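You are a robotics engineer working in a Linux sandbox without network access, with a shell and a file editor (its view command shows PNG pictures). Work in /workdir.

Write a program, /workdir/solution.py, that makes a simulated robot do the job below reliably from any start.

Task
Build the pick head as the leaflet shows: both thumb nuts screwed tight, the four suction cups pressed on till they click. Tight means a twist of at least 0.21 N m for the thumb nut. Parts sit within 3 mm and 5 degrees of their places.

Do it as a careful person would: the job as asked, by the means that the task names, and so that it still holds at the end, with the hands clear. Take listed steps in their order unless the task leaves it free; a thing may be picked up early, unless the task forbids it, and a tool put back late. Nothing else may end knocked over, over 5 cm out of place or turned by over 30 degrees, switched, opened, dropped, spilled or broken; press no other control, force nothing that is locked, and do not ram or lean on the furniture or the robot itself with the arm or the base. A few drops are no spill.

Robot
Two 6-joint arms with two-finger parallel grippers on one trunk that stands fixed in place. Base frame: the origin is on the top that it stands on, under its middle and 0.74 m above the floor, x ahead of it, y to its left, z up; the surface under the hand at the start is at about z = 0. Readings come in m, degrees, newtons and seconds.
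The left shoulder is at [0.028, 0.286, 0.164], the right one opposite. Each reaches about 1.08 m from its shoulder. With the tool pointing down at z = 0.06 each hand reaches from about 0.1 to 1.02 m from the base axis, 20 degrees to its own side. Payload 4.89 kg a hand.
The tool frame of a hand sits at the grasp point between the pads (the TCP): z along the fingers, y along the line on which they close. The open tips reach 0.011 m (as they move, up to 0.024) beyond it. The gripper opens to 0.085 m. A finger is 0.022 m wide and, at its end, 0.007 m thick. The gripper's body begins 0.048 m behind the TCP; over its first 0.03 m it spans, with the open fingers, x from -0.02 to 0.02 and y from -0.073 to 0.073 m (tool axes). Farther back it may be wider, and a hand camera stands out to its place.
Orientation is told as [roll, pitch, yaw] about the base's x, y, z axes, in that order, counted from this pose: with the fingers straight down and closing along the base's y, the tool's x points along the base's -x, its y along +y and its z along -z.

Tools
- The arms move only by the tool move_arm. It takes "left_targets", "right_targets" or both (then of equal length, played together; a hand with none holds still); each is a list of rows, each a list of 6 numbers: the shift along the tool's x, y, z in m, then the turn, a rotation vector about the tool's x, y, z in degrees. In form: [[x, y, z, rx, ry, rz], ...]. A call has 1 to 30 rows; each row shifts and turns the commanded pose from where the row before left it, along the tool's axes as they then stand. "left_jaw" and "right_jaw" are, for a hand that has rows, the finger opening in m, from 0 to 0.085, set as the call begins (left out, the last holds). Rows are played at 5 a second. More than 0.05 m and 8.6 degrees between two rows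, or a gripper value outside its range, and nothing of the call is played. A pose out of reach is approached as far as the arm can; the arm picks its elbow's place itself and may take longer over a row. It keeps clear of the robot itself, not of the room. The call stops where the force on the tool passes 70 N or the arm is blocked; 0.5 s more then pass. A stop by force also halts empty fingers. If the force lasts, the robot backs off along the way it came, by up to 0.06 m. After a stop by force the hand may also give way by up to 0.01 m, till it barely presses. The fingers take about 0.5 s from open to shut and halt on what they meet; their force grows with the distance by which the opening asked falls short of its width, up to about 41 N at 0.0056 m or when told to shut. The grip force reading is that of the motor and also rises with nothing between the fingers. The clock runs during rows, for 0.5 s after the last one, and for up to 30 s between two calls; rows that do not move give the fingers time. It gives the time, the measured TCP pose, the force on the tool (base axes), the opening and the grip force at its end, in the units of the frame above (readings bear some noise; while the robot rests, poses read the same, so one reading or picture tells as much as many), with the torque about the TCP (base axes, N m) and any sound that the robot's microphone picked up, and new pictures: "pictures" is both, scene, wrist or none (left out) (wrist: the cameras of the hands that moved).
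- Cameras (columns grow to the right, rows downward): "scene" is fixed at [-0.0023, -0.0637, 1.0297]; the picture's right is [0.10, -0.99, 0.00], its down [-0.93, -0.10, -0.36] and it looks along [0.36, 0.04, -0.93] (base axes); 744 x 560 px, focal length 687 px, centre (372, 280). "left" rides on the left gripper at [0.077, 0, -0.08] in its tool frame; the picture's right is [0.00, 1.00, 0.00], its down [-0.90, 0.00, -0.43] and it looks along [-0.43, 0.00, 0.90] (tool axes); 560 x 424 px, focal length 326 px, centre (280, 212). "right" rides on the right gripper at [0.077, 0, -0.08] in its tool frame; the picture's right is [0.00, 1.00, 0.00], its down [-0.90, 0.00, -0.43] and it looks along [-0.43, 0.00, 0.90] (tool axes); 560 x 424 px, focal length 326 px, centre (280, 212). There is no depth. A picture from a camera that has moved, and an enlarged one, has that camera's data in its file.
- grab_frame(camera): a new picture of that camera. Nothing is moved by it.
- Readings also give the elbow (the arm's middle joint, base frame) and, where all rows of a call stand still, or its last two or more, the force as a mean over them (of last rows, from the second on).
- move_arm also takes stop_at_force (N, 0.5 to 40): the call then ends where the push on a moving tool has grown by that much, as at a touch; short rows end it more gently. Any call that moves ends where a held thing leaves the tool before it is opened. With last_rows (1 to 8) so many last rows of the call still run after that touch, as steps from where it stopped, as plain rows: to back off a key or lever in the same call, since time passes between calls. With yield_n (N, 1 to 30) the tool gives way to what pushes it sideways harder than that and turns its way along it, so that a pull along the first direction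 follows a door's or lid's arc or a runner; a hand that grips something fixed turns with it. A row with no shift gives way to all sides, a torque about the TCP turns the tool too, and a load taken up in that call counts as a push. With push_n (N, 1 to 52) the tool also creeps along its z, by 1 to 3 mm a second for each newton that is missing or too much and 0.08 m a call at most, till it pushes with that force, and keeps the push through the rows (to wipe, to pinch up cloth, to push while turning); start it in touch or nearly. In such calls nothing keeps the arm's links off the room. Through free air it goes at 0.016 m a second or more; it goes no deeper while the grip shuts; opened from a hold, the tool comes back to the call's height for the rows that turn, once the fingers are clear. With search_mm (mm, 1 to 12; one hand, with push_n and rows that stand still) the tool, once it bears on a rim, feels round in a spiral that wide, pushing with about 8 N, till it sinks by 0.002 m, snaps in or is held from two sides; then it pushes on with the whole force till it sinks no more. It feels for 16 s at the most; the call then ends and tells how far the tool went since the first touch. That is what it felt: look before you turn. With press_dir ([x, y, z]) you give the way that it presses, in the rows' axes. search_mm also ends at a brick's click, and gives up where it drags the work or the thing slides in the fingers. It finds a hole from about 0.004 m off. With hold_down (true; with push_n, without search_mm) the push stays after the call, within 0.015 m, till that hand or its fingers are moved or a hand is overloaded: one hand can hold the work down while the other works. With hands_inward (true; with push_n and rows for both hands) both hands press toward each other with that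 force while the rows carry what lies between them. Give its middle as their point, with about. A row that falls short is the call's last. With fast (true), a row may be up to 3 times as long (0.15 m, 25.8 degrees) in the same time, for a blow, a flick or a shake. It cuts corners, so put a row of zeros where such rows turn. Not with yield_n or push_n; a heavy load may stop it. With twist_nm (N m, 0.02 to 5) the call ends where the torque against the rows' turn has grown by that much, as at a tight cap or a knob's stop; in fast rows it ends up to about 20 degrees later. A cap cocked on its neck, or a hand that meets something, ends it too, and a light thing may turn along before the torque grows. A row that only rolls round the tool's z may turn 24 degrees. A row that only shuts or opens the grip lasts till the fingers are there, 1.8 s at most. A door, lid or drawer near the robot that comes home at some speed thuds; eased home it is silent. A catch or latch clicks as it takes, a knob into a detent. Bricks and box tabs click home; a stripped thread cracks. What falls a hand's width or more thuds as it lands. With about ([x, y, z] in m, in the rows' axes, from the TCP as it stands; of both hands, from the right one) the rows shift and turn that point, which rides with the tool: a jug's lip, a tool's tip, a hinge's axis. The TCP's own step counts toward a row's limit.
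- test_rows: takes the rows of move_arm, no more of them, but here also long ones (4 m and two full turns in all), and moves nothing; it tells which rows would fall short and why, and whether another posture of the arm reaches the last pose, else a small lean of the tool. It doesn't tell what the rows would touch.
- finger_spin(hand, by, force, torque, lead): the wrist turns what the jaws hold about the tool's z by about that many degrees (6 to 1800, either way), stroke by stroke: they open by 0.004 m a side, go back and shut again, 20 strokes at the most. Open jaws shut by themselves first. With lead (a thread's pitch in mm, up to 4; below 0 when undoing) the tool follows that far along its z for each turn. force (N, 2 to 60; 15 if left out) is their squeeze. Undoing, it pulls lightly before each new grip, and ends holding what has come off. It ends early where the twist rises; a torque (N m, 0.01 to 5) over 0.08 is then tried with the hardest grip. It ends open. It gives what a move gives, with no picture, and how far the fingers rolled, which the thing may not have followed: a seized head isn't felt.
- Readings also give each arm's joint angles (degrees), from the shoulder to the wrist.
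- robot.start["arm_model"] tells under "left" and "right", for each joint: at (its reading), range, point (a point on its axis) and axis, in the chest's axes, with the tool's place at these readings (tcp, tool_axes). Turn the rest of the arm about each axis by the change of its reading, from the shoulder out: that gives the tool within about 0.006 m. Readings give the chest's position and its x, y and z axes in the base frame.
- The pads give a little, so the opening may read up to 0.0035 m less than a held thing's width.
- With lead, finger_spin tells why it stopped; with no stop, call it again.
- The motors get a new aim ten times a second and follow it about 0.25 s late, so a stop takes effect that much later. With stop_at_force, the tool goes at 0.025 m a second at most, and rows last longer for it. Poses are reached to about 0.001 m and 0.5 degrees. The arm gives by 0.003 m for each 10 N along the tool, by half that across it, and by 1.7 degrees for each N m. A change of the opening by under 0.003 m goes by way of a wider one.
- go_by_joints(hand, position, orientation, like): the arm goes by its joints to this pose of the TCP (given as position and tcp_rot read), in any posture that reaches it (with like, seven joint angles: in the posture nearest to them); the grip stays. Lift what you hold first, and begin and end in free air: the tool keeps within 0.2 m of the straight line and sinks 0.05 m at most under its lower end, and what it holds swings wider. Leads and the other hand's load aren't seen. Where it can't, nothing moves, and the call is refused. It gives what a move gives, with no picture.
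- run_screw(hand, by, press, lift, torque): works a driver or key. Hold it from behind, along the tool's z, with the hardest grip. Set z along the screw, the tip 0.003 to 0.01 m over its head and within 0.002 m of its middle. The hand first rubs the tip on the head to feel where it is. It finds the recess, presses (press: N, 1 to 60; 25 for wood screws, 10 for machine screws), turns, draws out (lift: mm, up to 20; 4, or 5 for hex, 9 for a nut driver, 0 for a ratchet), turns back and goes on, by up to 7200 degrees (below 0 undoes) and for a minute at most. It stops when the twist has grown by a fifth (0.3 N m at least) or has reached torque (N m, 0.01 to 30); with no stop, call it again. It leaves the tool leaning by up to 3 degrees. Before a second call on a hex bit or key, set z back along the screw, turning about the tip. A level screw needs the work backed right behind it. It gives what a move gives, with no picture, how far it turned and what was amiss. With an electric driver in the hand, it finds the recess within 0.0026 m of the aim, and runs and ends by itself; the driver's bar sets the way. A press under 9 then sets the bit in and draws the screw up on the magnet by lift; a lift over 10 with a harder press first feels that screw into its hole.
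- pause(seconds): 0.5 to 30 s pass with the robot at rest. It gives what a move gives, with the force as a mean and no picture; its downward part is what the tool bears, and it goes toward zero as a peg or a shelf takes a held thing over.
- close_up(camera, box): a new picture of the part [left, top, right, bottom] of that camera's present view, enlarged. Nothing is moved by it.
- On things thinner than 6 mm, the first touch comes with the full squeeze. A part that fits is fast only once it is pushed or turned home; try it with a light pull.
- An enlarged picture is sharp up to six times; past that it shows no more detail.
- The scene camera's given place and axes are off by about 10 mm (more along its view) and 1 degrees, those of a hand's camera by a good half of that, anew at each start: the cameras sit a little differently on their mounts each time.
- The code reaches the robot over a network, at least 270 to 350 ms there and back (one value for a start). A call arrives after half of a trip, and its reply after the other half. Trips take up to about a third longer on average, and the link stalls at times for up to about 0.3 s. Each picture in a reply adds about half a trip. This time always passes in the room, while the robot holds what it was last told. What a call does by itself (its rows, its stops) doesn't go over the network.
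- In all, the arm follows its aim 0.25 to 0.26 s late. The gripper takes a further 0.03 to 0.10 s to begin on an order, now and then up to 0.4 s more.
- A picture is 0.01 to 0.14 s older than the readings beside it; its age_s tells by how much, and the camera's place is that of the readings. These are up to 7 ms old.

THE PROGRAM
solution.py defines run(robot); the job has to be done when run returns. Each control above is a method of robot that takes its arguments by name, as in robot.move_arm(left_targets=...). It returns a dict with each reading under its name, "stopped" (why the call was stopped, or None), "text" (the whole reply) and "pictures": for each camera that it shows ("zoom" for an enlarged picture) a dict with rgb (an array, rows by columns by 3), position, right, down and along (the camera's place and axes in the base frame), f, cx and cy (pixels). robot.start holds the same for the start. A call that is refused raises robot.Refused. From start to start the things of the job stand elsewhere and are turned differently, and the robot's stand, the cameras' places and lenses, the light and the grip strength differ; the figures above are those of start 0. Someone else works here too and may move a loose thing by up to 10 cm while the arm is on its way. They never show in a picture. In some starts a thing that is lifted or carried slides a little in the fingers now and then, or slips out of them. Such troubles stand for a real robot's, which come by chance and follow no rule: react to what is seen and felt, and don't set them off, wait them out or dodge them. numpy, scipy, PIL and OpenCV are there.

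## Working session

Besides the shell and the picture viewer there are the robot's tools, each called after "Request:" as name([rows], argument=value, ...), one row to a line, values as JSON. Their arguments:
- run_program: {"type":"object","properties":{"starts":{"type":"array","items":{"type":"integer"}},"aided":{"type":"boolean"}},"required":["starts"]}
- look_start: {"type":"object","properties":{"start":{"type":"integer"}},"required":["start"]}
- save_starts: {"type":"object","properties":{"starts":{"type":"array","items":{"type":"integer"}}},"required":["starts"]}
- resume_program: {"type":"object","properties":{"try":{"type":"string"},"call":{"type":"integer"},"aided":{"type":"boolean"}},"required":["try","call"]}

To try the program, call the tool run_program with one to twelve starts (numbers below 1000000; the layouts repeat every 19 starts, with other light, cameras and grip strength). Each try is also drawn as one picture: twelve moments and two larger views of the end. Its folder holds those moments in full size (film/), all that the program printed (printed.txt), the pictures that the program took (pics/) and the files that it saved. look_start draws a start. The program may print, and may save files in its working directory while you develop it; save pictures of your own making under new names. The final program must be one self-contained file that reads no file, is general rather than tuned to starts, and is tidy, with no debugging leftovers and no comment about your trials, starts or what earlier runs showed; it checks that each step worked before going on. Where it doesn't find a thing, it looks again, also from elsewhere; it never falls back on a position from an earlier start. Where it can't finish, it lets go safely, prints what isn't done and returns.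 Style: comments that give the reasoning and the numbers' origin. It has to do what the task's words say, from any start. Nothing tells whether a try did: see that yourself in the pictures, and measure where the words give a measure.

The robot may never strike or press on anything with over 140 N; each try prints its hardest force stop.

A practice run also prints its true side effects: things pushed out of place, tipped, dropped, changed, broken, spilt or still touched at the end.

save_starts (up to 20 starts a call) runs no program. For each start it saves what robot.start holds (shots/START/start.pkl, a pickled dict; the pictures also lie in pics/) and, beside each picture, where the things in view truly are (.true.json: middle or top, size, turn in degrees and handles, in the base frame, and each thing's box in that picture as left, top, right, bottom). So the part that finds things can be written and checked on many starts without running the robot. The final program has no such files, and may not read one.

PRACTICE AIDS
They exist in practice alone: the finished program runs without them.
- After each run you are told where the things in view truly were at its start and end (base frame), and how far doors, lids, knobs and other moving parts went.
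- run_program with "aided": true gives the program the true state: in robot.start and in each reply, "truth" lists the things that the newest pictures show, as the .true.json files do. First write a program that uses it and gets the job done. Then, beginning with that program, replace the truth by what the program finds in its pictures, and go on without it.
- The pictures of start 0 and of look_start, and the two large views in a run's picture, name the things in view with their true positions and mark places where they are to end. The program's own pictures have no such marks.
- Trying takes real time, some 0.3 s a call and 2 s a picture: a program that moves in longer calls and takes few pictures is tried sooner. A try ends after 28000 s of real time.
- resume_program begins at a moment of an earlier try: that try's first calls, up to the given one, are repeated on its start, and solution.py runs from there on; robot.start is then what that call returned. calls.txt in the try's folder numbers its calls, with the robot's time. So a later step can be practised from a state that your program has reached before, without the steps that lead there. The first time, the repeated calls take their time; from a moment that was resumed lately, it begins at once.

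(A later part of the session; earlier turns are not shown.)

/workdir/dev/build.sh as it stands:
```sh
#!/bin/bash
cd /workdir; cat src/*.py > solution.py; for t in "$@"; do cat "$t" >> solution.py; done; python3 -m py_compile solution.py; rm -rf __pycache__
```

View /workdir/pics/m.png

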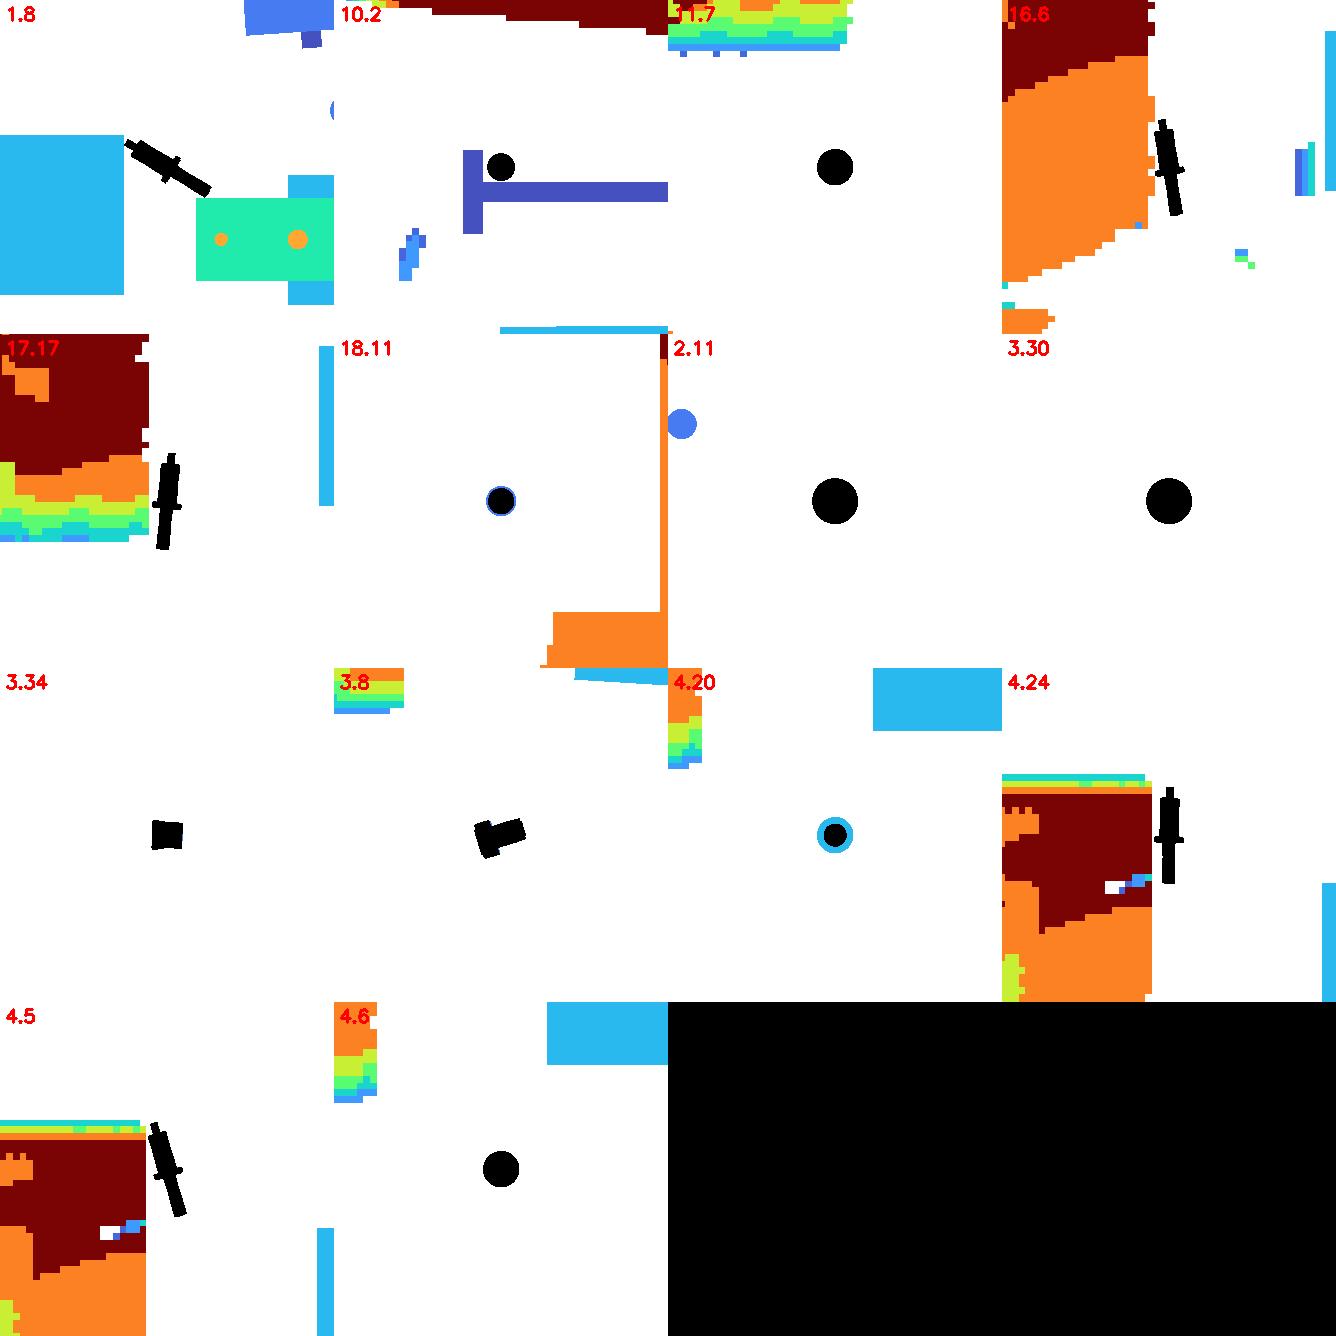

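```bash
cd /workdir; cat dev/tail_ped.py; cat runs/030_*/printed.txt | cut -c1-220; sed -n 75,156p src/30_arm.py | grep -n -A32 "def spheres"
```

```text
# ---- dev only: how near the pedestals and the mast will the controller go?
def _wt(self, step):
    if step.shape is not BUSH: return
    B = self.bench; rng = np.random.default_rng(1); n = 0
    for k in range(200):
        c, r0 = [((0.06, 0.42), 0.075), ((0.06, -0.42), 0.075), ((0, 0), 0.05)][k % 3]
        a = rng.uniform(-80, 80); r = r0 + rng.uniform(0.012, 0.03); xy = np.r_[c, 0] + r * turn(UP, a) @ X
        part = resting(BUSH, xy, rng.uniform(0, 360), 78)
        if B.room(xy[None])[0] < 0.04: continue
        T = next(self.resting_places_at(xy)); s = plan_pick(self.hands, part, T)
        if s is None: L('none', _pp(part)); continue
        h = self.hand = s.hand; q, _ = h.linkage.inverse(np.array([s.hover, s.pose])); g = h.gaps(q[:1], WIDE_OPEN)[0][0], h.gaps(q[1:], s.jaw)[0][0]
        try:
            h.travel(s.hover, WIDE_OPEN); st = 'hover'; h.set_jaw(s.jaw); t = h.feel(s.pose); st = f'touch{t}'; left = np.linalg.norm(h.pose[:3, 3] - s.pose[:3, 3]); h.move(h.overhead); res = f'OK {st} {left*1000:.1f}'
        except Setback as e:
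            res = f'{e} {np.linalg.norm(h.pose[:3, 3] - s.pose[:3, 3])*1000:.0f}'
            with contextlib.suppress(Setback): h.move(h.overhead)
        print(k % 3, (xy[:2] * 1000).round(), f'r{(r-r0)*1000:.0f}', h.name, f'lean{angle(-s.pose[:3,2],UP):.0f} gaps {g[0]*1000:.0f} {g[1]*1000:.0f}', res)
        for h in self.hands: h.mishaps = []
        n += 1
        if n >= 16: break
def _rpa(self, xy):
    self.spot = xy
    yield [t for _, ts in self.resting_places(BUSH) for t in ts]
Job.work_through = _wt; Job.resting_places_at = _rpa
[193] 2 [42. 55.] r19 left lean12 gaps -1 5 OK touchFalse 1.1
[212] 2 [64. -8.] r14 left lean57 gaps 24 6 OK touchFalse 0.6
[249] 0 [122. 352.] r17 left lean48 gaps 17 5 the left arm fell short 59
[294] 1 [ 138. -475.] r21 right lean33 gaps 21 18 the right arm fell short 81
[325] 2 [21. 72.] r25 left lean12 gaps 17 1 OK touchFalse 0.8
[344] 0 [133. 368.] r15 right lean15 gaps 11 9 the right arm fell short 90
[360] 1 [ 149. -416.] r14 right lean57 gaps 14 2 the right arm fell short 67
[373] 0 [ 87. 327.] r22 right lean12 gaps -1 -5 the right arm fell short 77
[402] 2 [46. 47.] r15 left lean12 gaps -1 -5 the left arm fell short 43
[455] 0 [118. 353.] r13 right lean33 gaps 40 19 the right arm fell short 63
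[481] 1 [ 115. -333.] r28 right lean46 gaps 26 14 the right arm fell short 69
[532] 2 [48. 62.] r28 right lean27 gaps 29 16 OK touchFalse 0.3
[554] 0 [136. 354.] r26 left lean57 gaps 5 6 the left arm fell short 74
[600] 2 [ 41. -55.] r19 left lean27 gaps 26 5 the left arm fell short 26
[637] 2 [ 33. -65.] r23 left lean27 gaps 7 4 the left arm fell short 36
[653] 1 [ 111. -336.] r23 right lean57 gaps 12 7 the right arm fell short 69
[662] not done: 4 x guide bush to fit, 4 x nozzle stem to fit, 1 x keeper plate to fit, 2 x thumb nut to fit, 4 x suction cup to fit
[662] fitted 0 real 790 cpu 306 calls 143
[201] 2 [42. 55.] r19 left lean57 gaps 8 9 OK touchFalse 1.2
[218] 2 [64. -8.] r14 left lean57 gaps 24 6 OK touchFalse 1.8
[252] 0 [122. 352.] r17 left lean49 gaps 14 4 the left arm fell short 66
[267] 2 [21. 72.] r25 left lean12 gaps 17 1 the left arm fell short 276
[313] 0 [133. 368.] r15 right lean33 gaps 17 11 the right arm fell short 65
[322] 1 [ 149. -416.] r14 right lean57 gaps 15 2 the right arm fell short 67
[335] 0 [ 87. 327.] r22 right lean12 gaps -1 -5 the right arm fell short 76
[359] 2 [46. 47.] r15 left lean12 gaps -1 -5 the left arm fell short 43
[407] 0 [118. 353.] r13 right lean33 gaps 40 19 the right arm fell short 62
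[439] 1 [ 115. -333.] r28 left lean46 gaps 25 14 the left arm fell short 63
[491] 2 [48. 62.] r28 right lean27 gaps 29 16 OK touchFalse 1.7
[505] 0 [136. 354.] r26 right lean12 gaps 1 2 the right arm fell short 111
[549] 2 [ 41. -55.] r19 left lean57 gaps 35 10 OK touchFalse 2.0
[582] 2 [ 33. -65.] r23 left lean27 gaps 10 6 OK touchFalse 1.1
[600] 0 [157. 398.] r24 left lean31 gaps 11 4 the left arm stopped: stopped in row 25 (left hand): the arm was blocked (arm near the robot's body); the commanded pose is now the measured one 106
[630] 1 [ 159. -396.] r27 left lean46 gaps 27 14 the left arm fell short 65
[636] not done: 4 x guide bush to fit, 4 x nozzle stem to fit, 1 x keeper plate to fit, 2 x thumb nut to fit, 4 x suction cup to fit
[636] fitted 0 real 750 cpu 271 calls 134
54:    def spheres(self, q):
55-        """The links as spheres, sized from pictures: (pedestal and upper arm, elbow and forearm, wrist)."""
56-        across, elbow, wrist, link, z = self._skeleton(q)
57-        base = np.broadcast_to(self.base, across.shape)
58-        corner = wrist + self.ASIDE * across
59-        centre = corner + self.WRIST * link
60-        root = [chain(base - 0.15 * UP, base - 0.12 * UP, 0.072, 2),
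61-                chain(base - 0.08 * UP, base + 0.01 * UP, 0.062, 3),
62-                chain(base + 0.04 * across, base + 0.15 * across, 0.062, 4),
63-                chain(base + 0.138 * across, elbow + 0.138 * across, 0.055, 12)]
64-        fore = [chain(elbow + 0.02 * across, elbow + 0.15 * across, 0.06, 4),
65-                chain(elbow + 0.007 * across, wrist + 0.007 * across, 0.043, 12)]
66-        hand = [chain(wrist - 0.005 * across, corner, 0.042, 5),
67-                chain(corner - 0.015 * link, centre, 0.042, 4),
68-                chain(centre - 0.02 * z, centre + 0.08 * z, 0.042, 4)]
69-        return [np.concatenate(links, -2) for links in (root, fore, hand)]
70-
71-    def all_spheres(self, q, jaw):
72-        return np.concatenate([*self.spheres(q), carry_spheres(self.forward(q), hand_spheres(jaw))], -2)
73-
74-    def own_gap(self, q, jaw):
75-        """How far the moving links stay from this arm's other links and from the mast."""
76-        root, fore, wrist = self.spheres(q)
77-        gripper = carry_spheres(self.forward(q), hand_spheres(jaw))
78-        hand = np.concatenate([wrist, gripper], -2)
79-        return np.min([sphere_gap(hand, root), sphere_gap(gripper, fore),
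80-                       sphere_gap(np.concatenate([root, fore, hand], -2), MAST)], axis=0)
81-
82-
```

```bash
cd /workdir; grep -E "#9 search|#10 " runs/034_start4542/log.txt | cut -c1-80; awk 'length>120' src/*.py; dev/build.sh dev/tail_log.py; sed -n 50,85p src/80_plan.py
```

```text
[ 178.7 c79]   #9 search bush [355.7 203.6   9.4] t78.0 L0.68
[ 183.3 c82]   #10 _rck/recheck bush [432.2 246.8  13.4] t0.0 d[ 0.4 -0.2] -0.0 
def grips(shape):
    """All ways to hold the part: across one of its bands, with at least 3 mm of it on the pads, or by its ends."""
    found = []
    for rank, (bottom, top, width) in enumerate(np.array(STEP_OF[shape].bands) * MM):
        band = np.linspace(bottom, top, 25)[:, None] * UP
        poses, flaws = grips_round(band.mean(0), width, [turn(Y, tilt) for tilt in range(-165, 181, 15)])
        share = on_pads(poses, width, band, -MM).mean(1)
        # Where the part is wider than the band, as at the stem's collar, the pads must keep off it.
        wider = [(x * math.sqrt(radius ** 2 - width ** 2 / 4), 0, z) for *_, radius, low, high in shape.solids
                 if radius > width / 2 + MM for z in (low, high) for x in span(1, 0.25)]
        good = (share * (top - bottom) > 0.003) & ~on_pads(poses, width, np.reshape(wider, (-1, 3)), 0.0015).any(1)
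        found += [Grip(poses[i], width, flaws[i] + 15 * (1 - share[i]) + 10 * rank) for i in np.flatnonzero(good)]
    if shape is PLATE:  # if its middle is hemmed in, it is light enough to be held farther along
        found += [Grip(shifted(grip.pose, along * MM * X), grip.width, grip.flaw + 15 + abs(along) / 2)
                  for grip in found for along in (-45, -22, 22, 45)]
        return found
    # What has rolled against something can still be taken by its ends or from corner to corner, if a little askew.
    turns = [turn(X, side + nod) @ turn(UP, yaw) for side, nod, yaw in grid((-90, 90), span(10, 10), span(10, 10))]
    rims = itertools.combinations(shape.profile * MM, 2)
    diagonal = max(([(-r0, 0, z0), (r1, 0, z1)] for (z0, r0), (z1, r1) in rims), key=lambda ends: math.dist(*ends))
    for ends, flaw in ((np.outer([0, shape.height], UP), 10), *((diagonal * (UP + side * X), 25) for side in (-1, 1))):
        width, across = math.dist(*ends), unit(ends[1] - ends[0])
        poses, flaws = grips_round(ends.mean(0), width, align(UP, across) @ turns)
        flaws += flaw + 20 * np.linalg.norm(np.cross(poses[:, :3, 1], across), axis=1)
        good = on_pads(poses, width, ends, -0.5 * MM).all(1)
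        found += [Grip(poses[i], width, flaws[i]) for i in np.flatnonzero(good)]
    return found


def spun(shape, poses):
    """All poses in which the part looks as it does in these. For a lying one, some have a level y axis."""
    spins = np.array([frame(turn(UP, yaw)) for yaw in range(0, 360, 180 if shape is PLATE else 15)])
    level = []
    for pose in poses:
        x, y, _ = axis = pose[:3, 2]
        if shape is not PLATE and angle(axis, UP) > 3:
```

```bash
cd /workdir; ls; ls src dev; wc -l src/*.py; cat dev/build.sh; cat dev/lg.sh
```

```text
dev
pics
runs
shots
solution.py
src
start0
truth.py
dev:
bench0.pkl
bench1.pkl
bench10.pkl
bench11.pkl
bench3.pkl
bench4.pkl
build.sh
cal0.npy
cases.pkl
ed.py
ev.py
fix0.pkl
fix1.pkl
fix10.pkl
fix11.pkl
fix16.pkl
fix17.pkl
fix18.pkl
fix2.pkl
fix3.pkl
fix4.pkl
fix7.pkl
geo.py
idall.py
lab.pkl
lg.sh
lib0.py
lib1.py
lib2.py
loose0.pkl
loose1.pkl
loose10.pkl
loose11.pkl
loose16.pkl
loose17.pkl
loose18.pkl
loose2.pkl
loose3.pkl
loose4.pkl
loose7.pkl
map.py
mc.py
mc2.py
mc2d.py
mc2old.py
mont.py
mount0.pkl
off.py
res0.pkl
rings.py
src_v25
src_v26
src_v27
src_v28
st1.py
st2.py
t1.py
t10.py
t11.py
t12.py
t13.py
t14.py
t14b.py
t15.py
t16.py
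t17.py
t18.py
t19.py
t2.py
t20.py
t21.py
t22.py
t23.py
t24.py
t25.py
t3.py
t30.py
t31.py
t32.py
t33.py
t34.py
t35.py
t36.py
t37.py
t38.py
t39.py
t4.py
t40.py
t41.py
t42.py
t43.py
t45.py
t46.py
t47.py
t48.py
t49.py
t5.py
t50.py
t51.py
t52.py
t53.py
t54.py
t55.py
t56.py
t6.py
t7.py
t8.py
t9.py
tail_break.py
tail_drop.py
tail_log.py
tail_nut.py
tail_off.py
tail_ped.py
tail_reach.py
tail_survey.py
tidy1.py
unused.py

src:
10_base.py
20_shapes.py
30_arm.py
40_view.py
50_bench.py
60_hand.py
70_survey.py
80_plan.py
90_job.py
   132 src/10_base.py
   172 src/20_shapes.py
   156 src/30_arm.py
   394 src/40_view.py
   143 src/50_bench.py
   317 src/60_hand.py
   319 src/70_survey.py
   213 src/80_plan.py
   329 src/90_job.py
  2175 total
#!/bin/bash
cd /workdir; cat src/*.py > solution.py; for t in "$@"; do cat "$t" >> solution.py; done; python3 -m py_compile solution.py; rm -rf __pycache__
#!/bin/bash
# lg.sh run from to : condensed log
awk -v a=${2:-0} -v b=${3:-99999} '{t=substr($0,2,7)+0} t>=a && t<=b' runs/$1/log.txt | grep -v -E "${4:-XXXX}" | sed -E 's/  +/ /g; s/move_arm //; s/stop_at_force/saf/; s/^\[ ?([0-9]+)\.[0-9] c[0-9]+\]/\1/; s/the commanded pose.*//' | cut -c1-${W:-170}
```

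```bash
cd /workdir; cat src/80_plan.py
```

```text
# ------------------------------------------------------------- choosing grips
# Flaws and efforts are weighed against each other as seconds of detour that it is worth to avoid them.

HOVER = 0.065  # the hand looks and travels this far above a grip: clear of a standing stem
MOST_LEAN, LEAN_FLAW = 62, 0.15  # degrees from the vertical, and the flaw for each
CLEAR = 0.0012  # the least gap at the fingers: the errors of seeing and of moving together
MARGINS = ((0.0, 12), (0.0015, 4), (0.004, 0))  # room to spare round the fingers, and its flaw


@dataclass
class Grip:
    """A way to hold a part between the pads."""
    pose: np.ndarray  # the tool's, in the part's frame
    width: float
    flaw: float


@dataclass
class Stance:
    """A tool pose that a hand can come down to from above."""
    hand: Hand
    pose: np.ndarray
    jaw: float
    flaw: float
    cost: float  # the flaw and the effort
    grip: Grip = None

    @property
    def hover(self):
        return shifted(self.pose, HOVER * UP)


def grips_round(point, width, turns):
    """Tool poses round a point of a part, and their flaws: the tips reach past it, and the pads may be aside."""
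    depth, aside = grid((10, 7, 5, 3, 2, 1, 0, -1, -2), (0, -2, 2, -4, 4, -6.5, 6.5, -9, 9)).T
    offsets = np.c_[aside * MM, 0 * aside, tip_reach(width) - depth * MM]
    poses = [frame(axes, point - axes @ offset) for axes in np.array(turns) @ FINGERS_DOWN for offset in offsets]
    return np.array(poses), np.tile(abs(aside) + (10 - depth) / 2, len(turns))


def on_pads(poses, width, points, margin):
    """For each tool pose, which of the points lie between the pads, these being larger by the margin."""
    x, _, z = np.moveaxis(carry(np.linalg.inv(poses), points), -1, 0)
    return (abs(x) < PAD_HALF_WIDTH + margin) & (z < tip_reach(width) + margin)


@functools.cache
def grips(shape):
    """All ways to hold the part: across one of its bands, with at least 3 mm of it on the pads, or by its ends."""
    found = []
    for rank, (bottom, top, width) in enumerate(np.array(STEP_OF[shape].bands) * MM):
        band = np.linspace(bottom, top, 25)[:, None] * UP
        poses, flaws = grips_round(band.mean(0), width, [turn(Y, tilt) for tilt in range(-165, 181, 15)])
        share = on_pads(poses, width, band, -MM).mean(1)
        # Where the part is wider than the band, as at the stem's collar, the pads must keep off it.
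        wider = [(x * math.sqrt(radius ** 2 - width ** 2 / 4), 0, z) for *_, radius, low, high in shape.solids
                 if radius > width / 2 + MM for z in (low, high) for x in span(1, 0.25)]
        good = (share * (top - bottom) > 0.003) & ~on_pads(poses, width, np.reshape(wider, (-1, 3)), 0.0015).any(1)
        found += [Grip(poses[i], width, flaws[i] + 15 * (1 - share[i]) + 10 * rank) for i in np.flatnonzero(good)]
    if shape is PLATE:  # if its middle is hemmed in, it is light enough to be held farther along
        found += [Grip(shifted(grip.pose, along * MM * X), grip.width, grip.flaw + 15 + abs(along) / 2)
                  for grip in found for along in (-45, -22, 22, 45)]
        return found
    # What has rolled against something can still be taken by its ends or from corner to corner, if a little askew.
    turns = [turn(X, side + nod) @ turn(UP, yaw) for side, nod, yaw in grid((-90, 90), span(10, 10), span(10, 10))]
    rims = itertools.combinations(shape.profile * MM, 2)
    diagonal = max(([(-r0, 0, z0), (r1, 0, z1)] for (z0, r0), (z1, r1) in rims), key=lambda ends: math.dist(*ends))
    for ends, flaw in ((np.outer([0, shape.height], UP), 10), *((diagonal * (UP + side * X), 25) for side in (-1, 1))):
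        width, across = math.dist(*ends), unit(ends[1] - ends[0])
        poses, flaws = grips_round(ends.mean(0), width, align(UP, across) @ turns)
        flaws += flaw + 20 * np.linalg.norm(np.cross(poses[:, :3, 1], across), axis=1)
        good = on_pads(poses, width, ends, -0.5 * MM).all(1)
        found += [Grip(poses[i], width, flaws[i]) for i in np.flatnonzero(good)]
    return found


def spun(shape, poses):
    """All poses in which the part looks as it does in these. For a lying one, some have a level y axis."""
    spins = np.array([frame(turn(UP, yaw)) for yaw in range(0, 360, 180 if shape is PLATE else 15)])
    level = []
    for pose in poses:
        x, y, _ = axis = pose[:3, 2]
        if shape is not PLATE and angle(axis, UP) > 3:
            pose = frame(turn(UP, math.degrees(math.atan2(y, x))) @ turn(Y, angle(axis, UP)), pose[:3, 3])
        level.append(pose @ spins)
    return np.vstack(level)


def lean_flaw(heights, width):
    """From the third rows of tool poses; infinite if the tool leans too far or digs a fingertip into the bench."""
    x, y, z, tcp = np.moveaxis(heights, -1, 0)
    lean = np.degrees(np.arccos(np.clip(-z, -1, 1)))
    corner = tcp + tip_reach(width) * z - PAD_HALF_WIDTH * abs(x) - (jaw_for(width, 0) / 2 + TIP_THICKNESS) * abs(y)
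    return np.where((lean < MOST_LEAN) & (corner > CLEAR), LEAN_FLAW * lean, np.inf)


def rate_fingers(bench, poses, width, but):
    """For each tool pose: its flaw (infinite if the gripper has no room there) and the opening to come with."""
    lean = lean_flaw(poses[:, 2], width)
    flaw, jaw = np.full((2, len(poses)), np.inf)
    todo = np.flatnonzero(np.isfinite(lean))
    for margin, margin_flaw in MARGINS:
        # The margin widens each sphere but not downward. The second height is for what overhangs the tips.
        for height in (0, 0.015):
            if len(todo):
                spheres = carry_spheres(poses[todo], grip_spheres(width, jaw_for(width, margin)))
                todo = todo[bench.gap(spheres + [0, 0, height + margin, margin], but) > CLEAR]
        flaw[todo], jaw[todo] = margin_flaw, jaw_for(width, margin)
    return flaw + lean, jaw


def rate_arm(hand, poses, width, flaw):
    """Adds the arm's flaws in coming down to these tool poses; also returns its postures above them."""
    q, able = hand.linkage.inverse(np.array([poses, shifted(poses, HOVER * UP)]))
    flaw = np.where(able.all(0), flaw + hand.wariness(q[0]), np.inf)
    todo = np.flatnonzero(np.isfinite(flaw))
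    if len(todo):
        own_gap, hover_gap = hand.gaps(q[1, todo], WIDE_OPEN)
        low_gap, arm_gap = hand.gaps(q[0, todo], jaw_for(width, 0.004), gripper=False)
        own_gap = np.minimum(own_gap, low_gap)
        flaw[todo] += np.where((own_gap > 0.005) & (hover_gap > 0) & (arm_gap > 0.008), crowding(own_gap), np.inf)
    return flaw, q[1]


def pick_stances(hands, part, targets):
    """Yields stances for picking the part up with a grip that also serves to put it at one of the targets.

    The most promising grips come first, and it ends when the rest can't be much better.
    """
    bench, options = hands[0].bench, grips(part.shape)
    sources, goals = spun(part.shape, [part.pose]), spun(part.shape, targets)
    poses, widths = np.array([grip.pose for grip in options]), np.array([[grip.width] for grip in options])
    bounds = [grip.flaw for grip in options] + sum(
        lean_flaw(np.unique(ends[:, 2].round(4), axis=0) @ poses, widths).min(1) for ends in (sources, goals))
    least, alike = np.inf, 0.0
    barred = np.zeros((len(options), len(sources)), bool)  # the sides from which no arm can come with a grip
    while bounds.min() + 3 < least:
        grip, sides = options[bounds.argmin()], barred[bounds.argmin()]
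        # Grips of the same tilt are much alike: for the arm within 10 mm, and for the fingers
        # within 2.4 mm. Only the best dozen are worth telling apart more finely.
        apart, alike = abs(poses - grip.pose).max((1, 2)), min(alike + 0.0002, 0.0024)
        bounds[apart < alike] = np.inf
        at_source, jaw = rate_fingers(bench, sources @ grip.pose, grip.width, part)
        at_source[sides] = np.inf
        if grip.flaw + at_source.min() >= least:
            continue
        picks = [(hand, *rate_arm(hand, sources @ grip.pose, grip.width, at_source)) for hand in hands]
        barred[apart < 0.01] |= np.isfinite(at_source) & np.isinf([flaw for _, flaw, _ in picks]).all(0)
        picks = [pick for pick in picks if np.isfinite(pick[1].min())]
        if not picks:
            continue
        at_goal, _ = rate_fingers(bench, goals @ grip.pose, grip.width, part)
        for hand, pick_flaw, pick_q in picks:
            place_flaw, place_q = rate_arm(hand, goals @ grip.pose, grip.width, at_goal)
            flaw = grip.flaw + pick_flaw[:, None] + place_flaw
            cost = flaw + hand.effort(pick_q)[:, None] + travel_time(pick_q[:, None], place_q)
            i, j = np.unravel_index(cost.argmin(), cost.shape)
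            if np.isfinite(cost[i, j]):
                least = min(least, flaw[i, j])
                yield Stance(hand, sources[i] @ grip.pose, jaw[i], flaw[i, j], cost[i, j], grip)


def plan_pick(hands, part, targets):
    """The best stance for picking the part up and taking it to one of the targets; or None."""
    return min(itertools.islice(pick_stances(hands, part, targets), 99), key=lambda stance: stance.cost, default=None)


def plan_place(hand, targets):
    """The best stance for putting the held part at one of the targets; or None."""
    poses = spun(hand.load.shape, targets) @ np.linalg.inv(hand.load.pose)
    # The grip may have come out 2 mm deeper than planned; that is harmless, as the hand stops at a touch.
    flaw, jaw = rate_fingers(hand.bench, shifted(poses, 0.002 * UP), hand.width, None)
    flaw, q = rate_arm(hand, poses, hand.width, flaw)
    cost = flaw + hand.effort(q)
    i = cost.argmin()
    return Stance(hand, poses[i], jaw[i], flaw[i], cost[i]) if np.isfinite(cost[i]) else None


def resting_places(hands, shape, near, used):
    """Yields sets of poses in which to set a part down in the open for a better grip, off the spots already used.

    Each comes with the flaws to be expected on the way on from there, in rising order.
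    """
    bench, lie = hands[0].bench, STEP_OF[shape].lies[0]
    if shape is PLATE:
        yield from ((15, [shifted(rest.pose, REST.height * UP)]) for rest in bench.fixtures if rest.shape is REST)
        return
    # A leaning hand needs a wide berth, also from the robot's own mast and shoulders.
    spots = grid(np.arange(0.2, 0.52, 0.02), span(0.4, 0.02), [0.0])
    room = bench.room(spots) - shape.radius
    cost = np.linalg.norm(spots - near, axis=1) + abs(spots[:, 1]) - 10 * np.minimum(room, 0.05)
    chosen = []
    for i in np.argsort(cost):
        if room[i] > 0.015 and len(chosen) < 9 and all(math.dist(spots[i], other) > 0.07 for other in chosen + used):
            chosen.append(spots[i])
    if not chosen:
        return
    if shape is not STEM:  # its foot is too small to stand it on
        yield 15, [frame(place=spot) for spot in chosen]
    # Let go 2 mm early, a lying part leaves more room for the pads' corners. To stand it up,
    # a hand will have to come from its top end at about 45 degrees, with the camera above or below.
    lying = np.array([resting(shape, spot + 0.002 * UP, yaw, lie).pose for spot in chosen for yaw in range(0, 360, 30)])
    leaning = frame(turn(Y, 45 - lie) @ FINGERS_DOWN, shape.height / 2 * UP)
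    tools = np.vstack([lying @ leaning @ frame(turn(UP, roll), -0.03 * UP) for roll in (0, 180)])
    flaw, _ = rate_fingers(bench, tools, 2 * shape.girth, None)
    flaw = np.reshape([rate_arm(hand, tools, 2 * shape.girth, flaw)[0] for hand in hands], (-1, len(lying))).min(0)
    for onward, handy in ((50, flaw < 12), (70, flaw < 30), (120, flaw >= 30)):
        if handy.any():
            yield onward, list(lying[handy])
    if shape is not STEM:  # on its head, it will need a further detour
        yield 170, [resting(shape, spot, 0, 180).pose for spot in chosen]
```

Request:
resume_program(try="034_start4542", call=79)

```text
start 4542: the program ran to its end; ended at 189 s after 5 calls; force stops 0; side effects: none; picture: runs/035_start4542/film.png
truly, at the start (base frame, m): guide bush middle [0.444, 0.158, 0.014], turned -66.0 degrees; nozzle stem middle [0.153, 0.097, 0.029], turned -98.0 degrees; guide bush middle [0.194, 0.041, 0.014], turned 53.0 degrees; nozzle stem middle [0.207, 0.167, 0.029], turned -49.0 degrees; guide bush middle [0.432, 0.247, 0.014], turned -104.0 degrees; guide bush middle [0.415, 0.344, 0.014], turned 32.0 degrees; nozzle stem middle [0.373, 0.112, 0.029], turned -22.0 degrees; keeper plate middle [0.426, -0.023, 0.018], turned -86.0 degrees; suction cup middle [0.357, 0.031, 0.009], turned -35.0 degrees; suction cup middle [0.483, -0.232, 0.009], turned -79.0 degrees; suction cup middle [0.343, -0.149, 0.009], turned -14.0 degrees; suction cup middle [0.126, -0.206, 0.019], turned 134.0 degrees; thumb nut middle [0.191, -0.296, 0.017], turned 14.0 degrees; thumb nut middle [0.524, -0.222, 0.007], turned -97.0 degrees; leaflet middle [0.583, 0.045, 0.133], turned -92.0 degrees; red plug-in card middle [0.39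, 0.478, 0.028], turned 0.0 degrees
truly, at the end (base frame, m): guide bush middle [0.356, 0.203, 0.009], turned 49.0 degrees; nozzle stem middle [0.153, 0.097, 0.029], turned -98.0 degrees; guide bush middle [0.28, 0.023, 0.032], turned 69.0 degrees; nozzle stem middle [0.207, 0.167, 0.029], turned -49.0 degrees; guide bush middle [0.432, 0.247, 0.014], turned -104.0 degrees; nozzle stem middle [0.195, 0.376, 0.029], turned -82.0 degrees; guide bush middle [0.415, 0.344, 0.014], turned 32.0 degrees; nozzle stem middle [0.373, 0.112, 0.029], turned -22.0 degrees; keeper plate middle [0.426, -0.023, 0.018], turned -86.0 degrees; suction cup middle [0.357, 0.031, 0.009], turned -35.0 degrees; suction cup middle [0.483, -0.232, 0.009], turned -79.0 degrees; suction cup middle [0.343, -0.149, 0.009], turned -14.0 degrees; suction cup middle [0.126, -0.206, 0.019], turned 134.0 degrees; thumb nut middle [0.191, -0.296, 0.017], turned 14.0 degrees; thumb nut middle [0.524, -0.222, 0.007], turned -97.0 degrees
[183] stopped: OutOfReach('the right arm fell short')
[189] not done: 4 x guide bush to fit, 4 x nozzle stem to fit, 1 x keeper plate to fit, 2 x thumb nut to fit, 4 x suction cup to fit
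[189] fitted 0 real 8 cpu 0 calls 5
```

```bash
cd /workdir; W=220 dev/lg.sh 035_start4542; cat runs/035_start4542/calls.txt | tail -8 | cut -c1-300; cat src/90_job.py
```

```text
181 r {} at [ 244.3 -129.6 869.5] [0.2, -43.3, 34.7] op85.4 g0.1 F[-0.5, -0.3, -0.5] T0.02 right hand out of reach, approached as far as the arm can: row 1 (row 1: joint 3 at its end (1 is at the shoulder); short by 0.03
183 stopped: OutOfReach('the right arm fell short')
183 finish
189 not done: 4 x guide bush to fit, 4 x nozzle stem to fit, 1 x keeper plate to fit, 2 x thumb nut to fit, 4 x suction cup to fit
189 fitted 0 real 8 cpu 0 calls 5
77 178.7 s move_arm
78 179.1 s grab_frame
79 179.6 s close_up
80 181.0 s move_arm
81 182.2 s move_arm
82 183.2 s move_arm
83 187.9 s move_arm
84 189.2 s move_arm


# -------------------------------------------------------------------- the job

TIGHT, FIRM = 0.23, 0.32  # N m: just over the task's 0.21, and half as much again for a safe margin
PITCH = 1.25  # mm: the studs are M8
NUT_DOWN = 0.057  # a tight nut's bottom lies on the keeper plate
PUSH = 12  # newtons: twice what a cup takes to click
PATIENCE = 20  # setbacks and detours that one step of the leaflet may have


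class Job:
    """Works through the leaflet, one hand at a time."""

    def __init__(self, robot):
        readings = dict(robot.start)
        self.robot = robot
        self.bench = Bench([Linkage(name, robot.start).base for name in ("left", "right")])
        self.hands = left, right = [Hand(name, robot, readings, self.bench) for name in ("left", "right")]
        left.other, right.other = right, left
        self.lookout = Lookout(self.hands, self.bench)
        self.hand, self.spot = left, None  # the hand that works, and where
        self.tries = 0  # at fitting the part that it holds
        self.detours = []  # where parts were set down since the last one was fitted
        self.deadlocks = 0  # times since then that no grip was found

    def build(self):
        for hand in self.hands:
            hand.move(shifted(hand.aim, 0.09 * UP))  # above all that stands on the bench, which isn't known yet
        for hand in self.hands:
            with contextlib.suppress(Setback):  # it is parked by a planned way then, before the other one works
                hand.follow(hand.rows_between(hand.joints, PARKED))
        self.lookout.survey()
        for step in STEPS:
            self.work_through(step)

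    def work_through(self, step):
        """Goes on until nothing of the step remains to be done, taking stock after each setback."""
        shaken = False
        for _ in range(2 * len(step.places) + PATIENCE):
            try:
                if shaken:
                    self.recover()
                    shaken = False
                if self.bench.free_seats(step):
                    self.advance(step)
                elif self.slack_nuts():
                    self.tighten(self.slack_nuts()[0])
                else:
                    return
            except Setback as why:
                print(f"setback: {why}")
                shaken = True
        raise GiveUp("too many setbacks")

    def recover(self):
        """Gets the hand clear and, if it is empty, looks at what has changed."""
        hand = self.hand
        if hand.load and not hand.has_grip:
            self.spot, hand.load = hand.held.middle, None
        if hand.load and hand.feel(hand.overhead):  # it is stuck, and pulling harder would lift the body
            self.spot, hand.load = hand.held.middle, None
        if not hand.load:
            hand.let_go()
            self.lookout.review(self.spot)

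    def seats(self, step):
        """The poses in which the step's parts are still to be let go."""
        return [self.bench.body.pose @ shifted(seat, step.short * UP) for seat in self.bench.free_seats(step)]

    def resting_places(self, shape):
        """Each detour makes the next one count for more, so that a part isn't moved round and round."""
        for onward, targets in resting_places(self.hands, shape, self.spot, self.detours[-3:]):
            yield onward * (1 + len(self.detours)), targets

    def advance(self, step):
        """Brings one part to its seat or, if no grip serves for that, to a place where one will."""
        if not self.hand.load:
            self.pick(*self.choose(step))
        self.tries += 1
        load = self.hand.load
        if load and (load.shape is not step.shape or self.tries > 3 or not self.insert(step)):
            self.set_down()

    def choose(self, step):
        """The next part to pick up, the poses where it may go, and the stance for picking it up."""
        bench = self.bench
        for slant in (0, 25, 45):  # what can't be seen from above may show from the side
            if not any(part.shape is step.shape for part in bench.loose):
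                self.lookout.search_all(slant)
        # What lies on the body goes first. Upright parts go before the odd ones, which need more room.
        parts = [part for part in bench.loose if bench.is_on_body(part)]
        parts = parts or sorted((part for part in bench.loose if part.shape is step.shape), key=lambda part: (
            angle(part.axis, UP) > 10, math.dist(part.middle, self.hand.pose[:3, 3])))
        if not bench.free_seats(step):
            raise Setback(f"a {step.shape.name} was in place already")
        if not parts:
            raise GiveUp(f"no {step.shape.name} is to be found")
        self.spot = parts[0].middle
        wanted = [part for part in parts if part.shape is parts[0].shape]
        # If they are hemmed in, a neighbour within a finger's breadth of one is moved away first.
        neighbours = [other for other in bench.loose if other not in wanted
                      and any(part.distance(other.middle) < other.shape.radius + 0.02 for part in wanted)]
        neighbours.sort(key=lambda other: math.dist(other.middle, self.spot))
        for candidates in (wanted, *([other] for other in neighbours)):
            if best := self.best_pick(candidates, step):
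                return best
        # A close look may show that it lies otherwise, or that what stands round it is smaller than it seemed.
        self.deadlocks += 1
        why = f"there is no room to grip a {parts[0].shape.name}"
        if self.deadlocks > 4:
            raise GiveUp(why)
        bench.loose.remove(parts[0])
        self.lookout.examine(self.spot, [parts[0].shape])
        raise Setback(why)

    def best_pick(self, parts, step):
        """For parts of one kind. The seats are tried first, a detour only if it might be clearly less flawed."""
        shape, least, best = parts[0].shape, np.inf, None
        direct = [(0, self.seats(step))] if shape is step.shape else []
        for onward, targets in itertools.chain(direct, self.resting_places(shape)):
            for part in parts:
                if onward + 10 < least and (stance := plan_pick(self.hands, part, targets)):
                    least, best = min((least, best), (onward + stance.flaw, (part, targets, stance)), key=first)
            if least < onward + 25:
                break
        return best

    def pick(self, part, targets, stance):
        """Picks the part up, unless a last look shows that it lies otherwise and needs another plan."""
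        bench, name = self.bench, part.shape.name
        hand = self.hand = stance.hand
        self.spot, self.tries = part.middle, 0
        hand.travel(stance.hover, WIDE_OPEN, STILL)
        if not self.lookout.recheck(part, hand.look()):
            raise Setback(f"a {name} isn't where it was")
        stance = plan_pick([hand], part, targets)
        if stance is None:
            return
        hand.travel(stance.hover, stance.jaw)
        if hand.feel(stance.pose):
            hand.mishaps.append((hand.joints, 15))
            raise Setback(f"the fingers met something above the {name}")
        hand.width = stance.grip.width
        hand.set_jaw(0)
        if not hand.has_grip:
            hand.mishaps.append((hand.joints, 15))
            raise Setback(f"the fingers didn't get the {name}")
        bench.loose.remove(part)
        # The tool stands a little off its aim, but the pads centre the part and square it to themselves.
        off = np.linalg.inv(hand.pose) @ stance.pose
        off = frame(align(off[:3, 1], Y) @ off[:3, :3], off[:3, 3] * [1, 0, 1])
        hand.load = Thing(part.shape, off @ np.linalg.inv(stance.grip.pose))
        hand.move(hand.overhead)

    def approach(self, targets, on_body=False):
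        """Carries the part to above the best of targets(), measures it there and returns the stance, or None."""
        hand, aside, sought = self.hand, np.zeros(3), False
        if on_body and hand.load.shape is PLATE:  # from straight above, it would hide the whole body
            aside = self.bench.body.pose[:3, 1] * 0.065 * (-1) ** self.tries
        stance = plan_place(hand, targets())
        for _ in range(4):  # until measuring moves the stance by less than 20 mm
            if stance is None or on_body and stance.flaw > 60 * (1 + len(self.detours)):  # then a new grip is better
                break
            self.spot = (stance.pose @ hand.load.pose)[:3, 3]
            hand.travel(shifted(stance.hover, aside), rest=STILL)
            view = hand.look()
            hand.measure_load(view)
            if on_body and not self.lookout.track_body([view]) and not sought:
                self.lookout.refind_body()  # only once, as a leaning hand may never see it from here
                sought = True
            stance = plan_place(hand, targets())
            if stance and len(straight(hand.aim, shifted(stance.hover, aside), 0.02)) == 1:
                if aside.any():
                    hand.travel(stance.hover)
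                return stance
        return None

    def insert(self, step):
        """Fits the held part; tells whether there was a way to try it."""
        hand, name = self.hand, step.shape.name
        stance = self.approach(functools.partial(self.seats, step), on_body=True)
        if stance is None:
            return False
        depth = step.entry - step.home - step.short
        hand.move(shifted(stance.pose, (depth + 0.005) * UP), rest=1)
        hand.clicked = False

        def is_in():
            """A cup has to click; any other part has to be so deep that it slides the rest of the way."""
            left = hand.pose[2, 3] - stance.pose[2, 3]
            return hand.clicked if step.shape is CUP else left < max(depth / 3, depth - 0.011)

        # A firmer push lets the chamfers guide the part; only if it stands on the rim is the hole felt for.
        hand.feel(stance.pose)
        if not is_in():
            hand.feel(stance.pose, force=PUSH)
        if not is_in():
            hand.press(PUSH, search_mm=3)
        if not is_in():  # feeling for the hole may end just short of a click; the arm gives 4 mm under the push
            hand.feel(shifted(hand.aim, -0.005 * UP), force=PUSH)
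        if not is_in():
            raise Setback(f"the {name} didn't go in")
        part = Thing(step.shape, shifted(stance.pose @ hand.load.pose, -step.short * UP))
        hand.let_go(stance.jaw)
        self.detours, self.deadlocks = [], 0
        self.check_seat(part)
        return True

    def sight_on_body(self, part):
        """From above the part: how high it sits on the body, as a fitted copy, or None if it doesn't show."""
        hand = self.hand
        hand.play([], WIDE_OPEN, STILL)
        view, before = hand.look(), self.bench.body.pose
        self.lookout.track_body([view], [part])
        part.pose = self.bench.body.pose @ np.linalg.inv(before) @ part.pose
        zoom, known = [hand.zoom(view, part.middle, part.shape.radius + 0.012)], self.bench.things()
        tie = spread((0.0003, 0.0003, 0.004), 0.5)  # its hole or pin leaves only its height in doubt
        like, seen = likeliest([fit(Thing(part.shape, shifted(part.pose, z * UP)), zoom, tie, known)
                                for z in (0, 0.004, 0.008)], zoom, known)
        return seen if like > FAINT else None

    def check_seat(self, part):
        """Looks whether the part has gone home and notes it; in doubt, from two more sides."""
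        bench = self.bench
        fitted = len(bench.fitted)
        if seen := self.sight_on_body(part):
            bench.record(seen)
        if len(bench.fitted) == fitted:
            bench.loose = [other for other in bench.loose if other is not seen]
            self.lookout.examine(part.middle, [part.shape], [part])
        if len(bench.fitted) == fitted:
            raise Setback(f"the {part.shape.name} doesn't look seated")

    def set_down(self):
        """Puts the held part down in the open and looks how it has come to rest."""
        hand, shape = self.hand, self.hand.load.shape
        options = [(onward + stance.flaw, targets) for onward, targets in self.resting_places(shape)
                   if (stance := plan_place(hand, targets))]
        for _, targets in sorted(options, key=first):
            if stance := self.approach(targets.copy):
                hand.feel(stance.pose)
                part = hand.held
                hand.let_go(stance.jaw)
                self.detours.append(part.middle)
                self.lookout.examine(part.middle, [shape], [part])
                return
        raise GiveUp(f"there is no room to set the {shape.name} down")

    def slack_nuts(self):
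        return [part for part in self.bench.fitted if part.shape is NUT and part.pose[2, 3] > NUT_DOWN]

    def tighten(self, nut):
        """Screws the nut down until the wrist feels the torque, and looks whether it lies on the plate."""
        body, width = self.bench.body, 2 * NUT.girth
        # The tips end with the knurl, 4 mm above the nut's bottom, so that they never rub on the plate.
        grip = frame(FINGERS_DOWN, (0, 0, 0.004 + tip_reach(width)))
        grips_, options = spun(NUT, [nut.pose]) @ grip, []
        for hand in self.hands:
            q, able = hand.linkage.inverse(body.pose @ grips_)
            own_gap, _ = hand.gaps(q, WIDE_OPEN)
            # The wrist should be able to roll freely both ways from there.
            cost = hand.effort(q) + hand.wariness(q) + 3 * abs(q[:, 5]) + crowding(own_gap) + crowding(own_gap.min())
            options += [(cost[i], hand, grips_[i]) for i in np.flatnonzero(able)]
        if not options:
            raise GiveUp("a thumb nut is out of reach")
        _, hand, grip = min(options, key=first)
        self.hand, self.spot = hand, carry(body.pose, nut.middle)
        hand.travel(shifted(body.pose @ grip, HOVER * UP), WIDE_OPEN, STILL)
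        if not self.lookout.track_body([hand.look()]):
            raise Setback("the body isn't where it was")
        hand.move(shifted(body.pose @ grip, 0.02 * UP), jaw_for(width, 0.002), rest=1)
        if hand.feel(body.pose @ grip):
            raise Setback("the fingers met something above the nut")
        tight = self.spin(turns=(nut.pose[2, 3] - NUT_DOWN) / (PITCH * MM))
        hand.move(hand.overhead)
        seen = self.sight_on_body(Thing(NUT, body.pose @ frame(place=(nut.pose[0, 3], 0, NUT_DOWN))))
        height = max(seen.pose[2, 3], NUT_DOWN) if seen else NUT_DOWN
        if tight and height < NUT_DOWN + 0.003:  # the task's tolerance; tight any higher, it would be jammed
            nut.pose[2, 3] = NUT_DOWN
            return
        nut.pose[2, 3] = height + 0.1 * MM
        if not seen:
            self.bench.fitted.remove(nut)
        raise Setback("the nut didn't come tight")

    def spin(self, turns):
        """Spins the nut between the fingers, about that many turns; tells whether it has come tight.

        A weak grip slips on the knurl short of the firm torque. Once it has given all it can for
        well over a further turn, the torque that the task asks for will do.
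        """
        hand = self.hand
        for _ in range(12):  # a call ends after a minute, which is one to three turns
            torque = FIRM if turns > -1.5 else TIGHT
            reply = hand.heed(self.robot.finger_spin(hand=hand.name, by=1800, lead=PITCH, torque=torque))
            if reply["stopped"] or turns < -3:
                break
            turns -= float(re.search(r"rolled: ([-\d.]+)", reply["text"])[1]) / 360
        return "torque asked for" in str(reply["stopped"])

    def finish(self):
        """Lets go of what is still held, where it can't fall, and takes the hands away."""
        hand = self.hand
        if hand.load:
            with contextlib.suppress(GiveUp, Setback):
                self.set_down()
        if hand.load:
            with contextlib.suppress(Setback):
                hand.feel(shifted(hand.aim, -hand.held.corners()[..., 2].min() * UP))
        if hand.load or hand.aim[2, 3] < hand.perch - 0.005:
            hand.let_go()
        for hand in self.hands:
            hand.park()

    def undone(self):
        """What remains to be done, in words."""
        counts = [(f"{step.shape.name} to fit", len(self.bench.free_seats(step))) for step in STEPS]
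        return [f"{count} x {what}" for what, count in (*counts, ("nut to tighten", len(self.slack_nuts()))) if count]


def run(robot):
    job = Job(robot)
    for stage in (job.build, job.finish):
        try:
            stage()
        except Exception as why:  # whatever has stopped the work, the hands still have to be cleared
            print(f"stopped: {why!r}")
    print("not done: " + ", ".join(job.undone()) if job.undone() else "the pick head is built")
```

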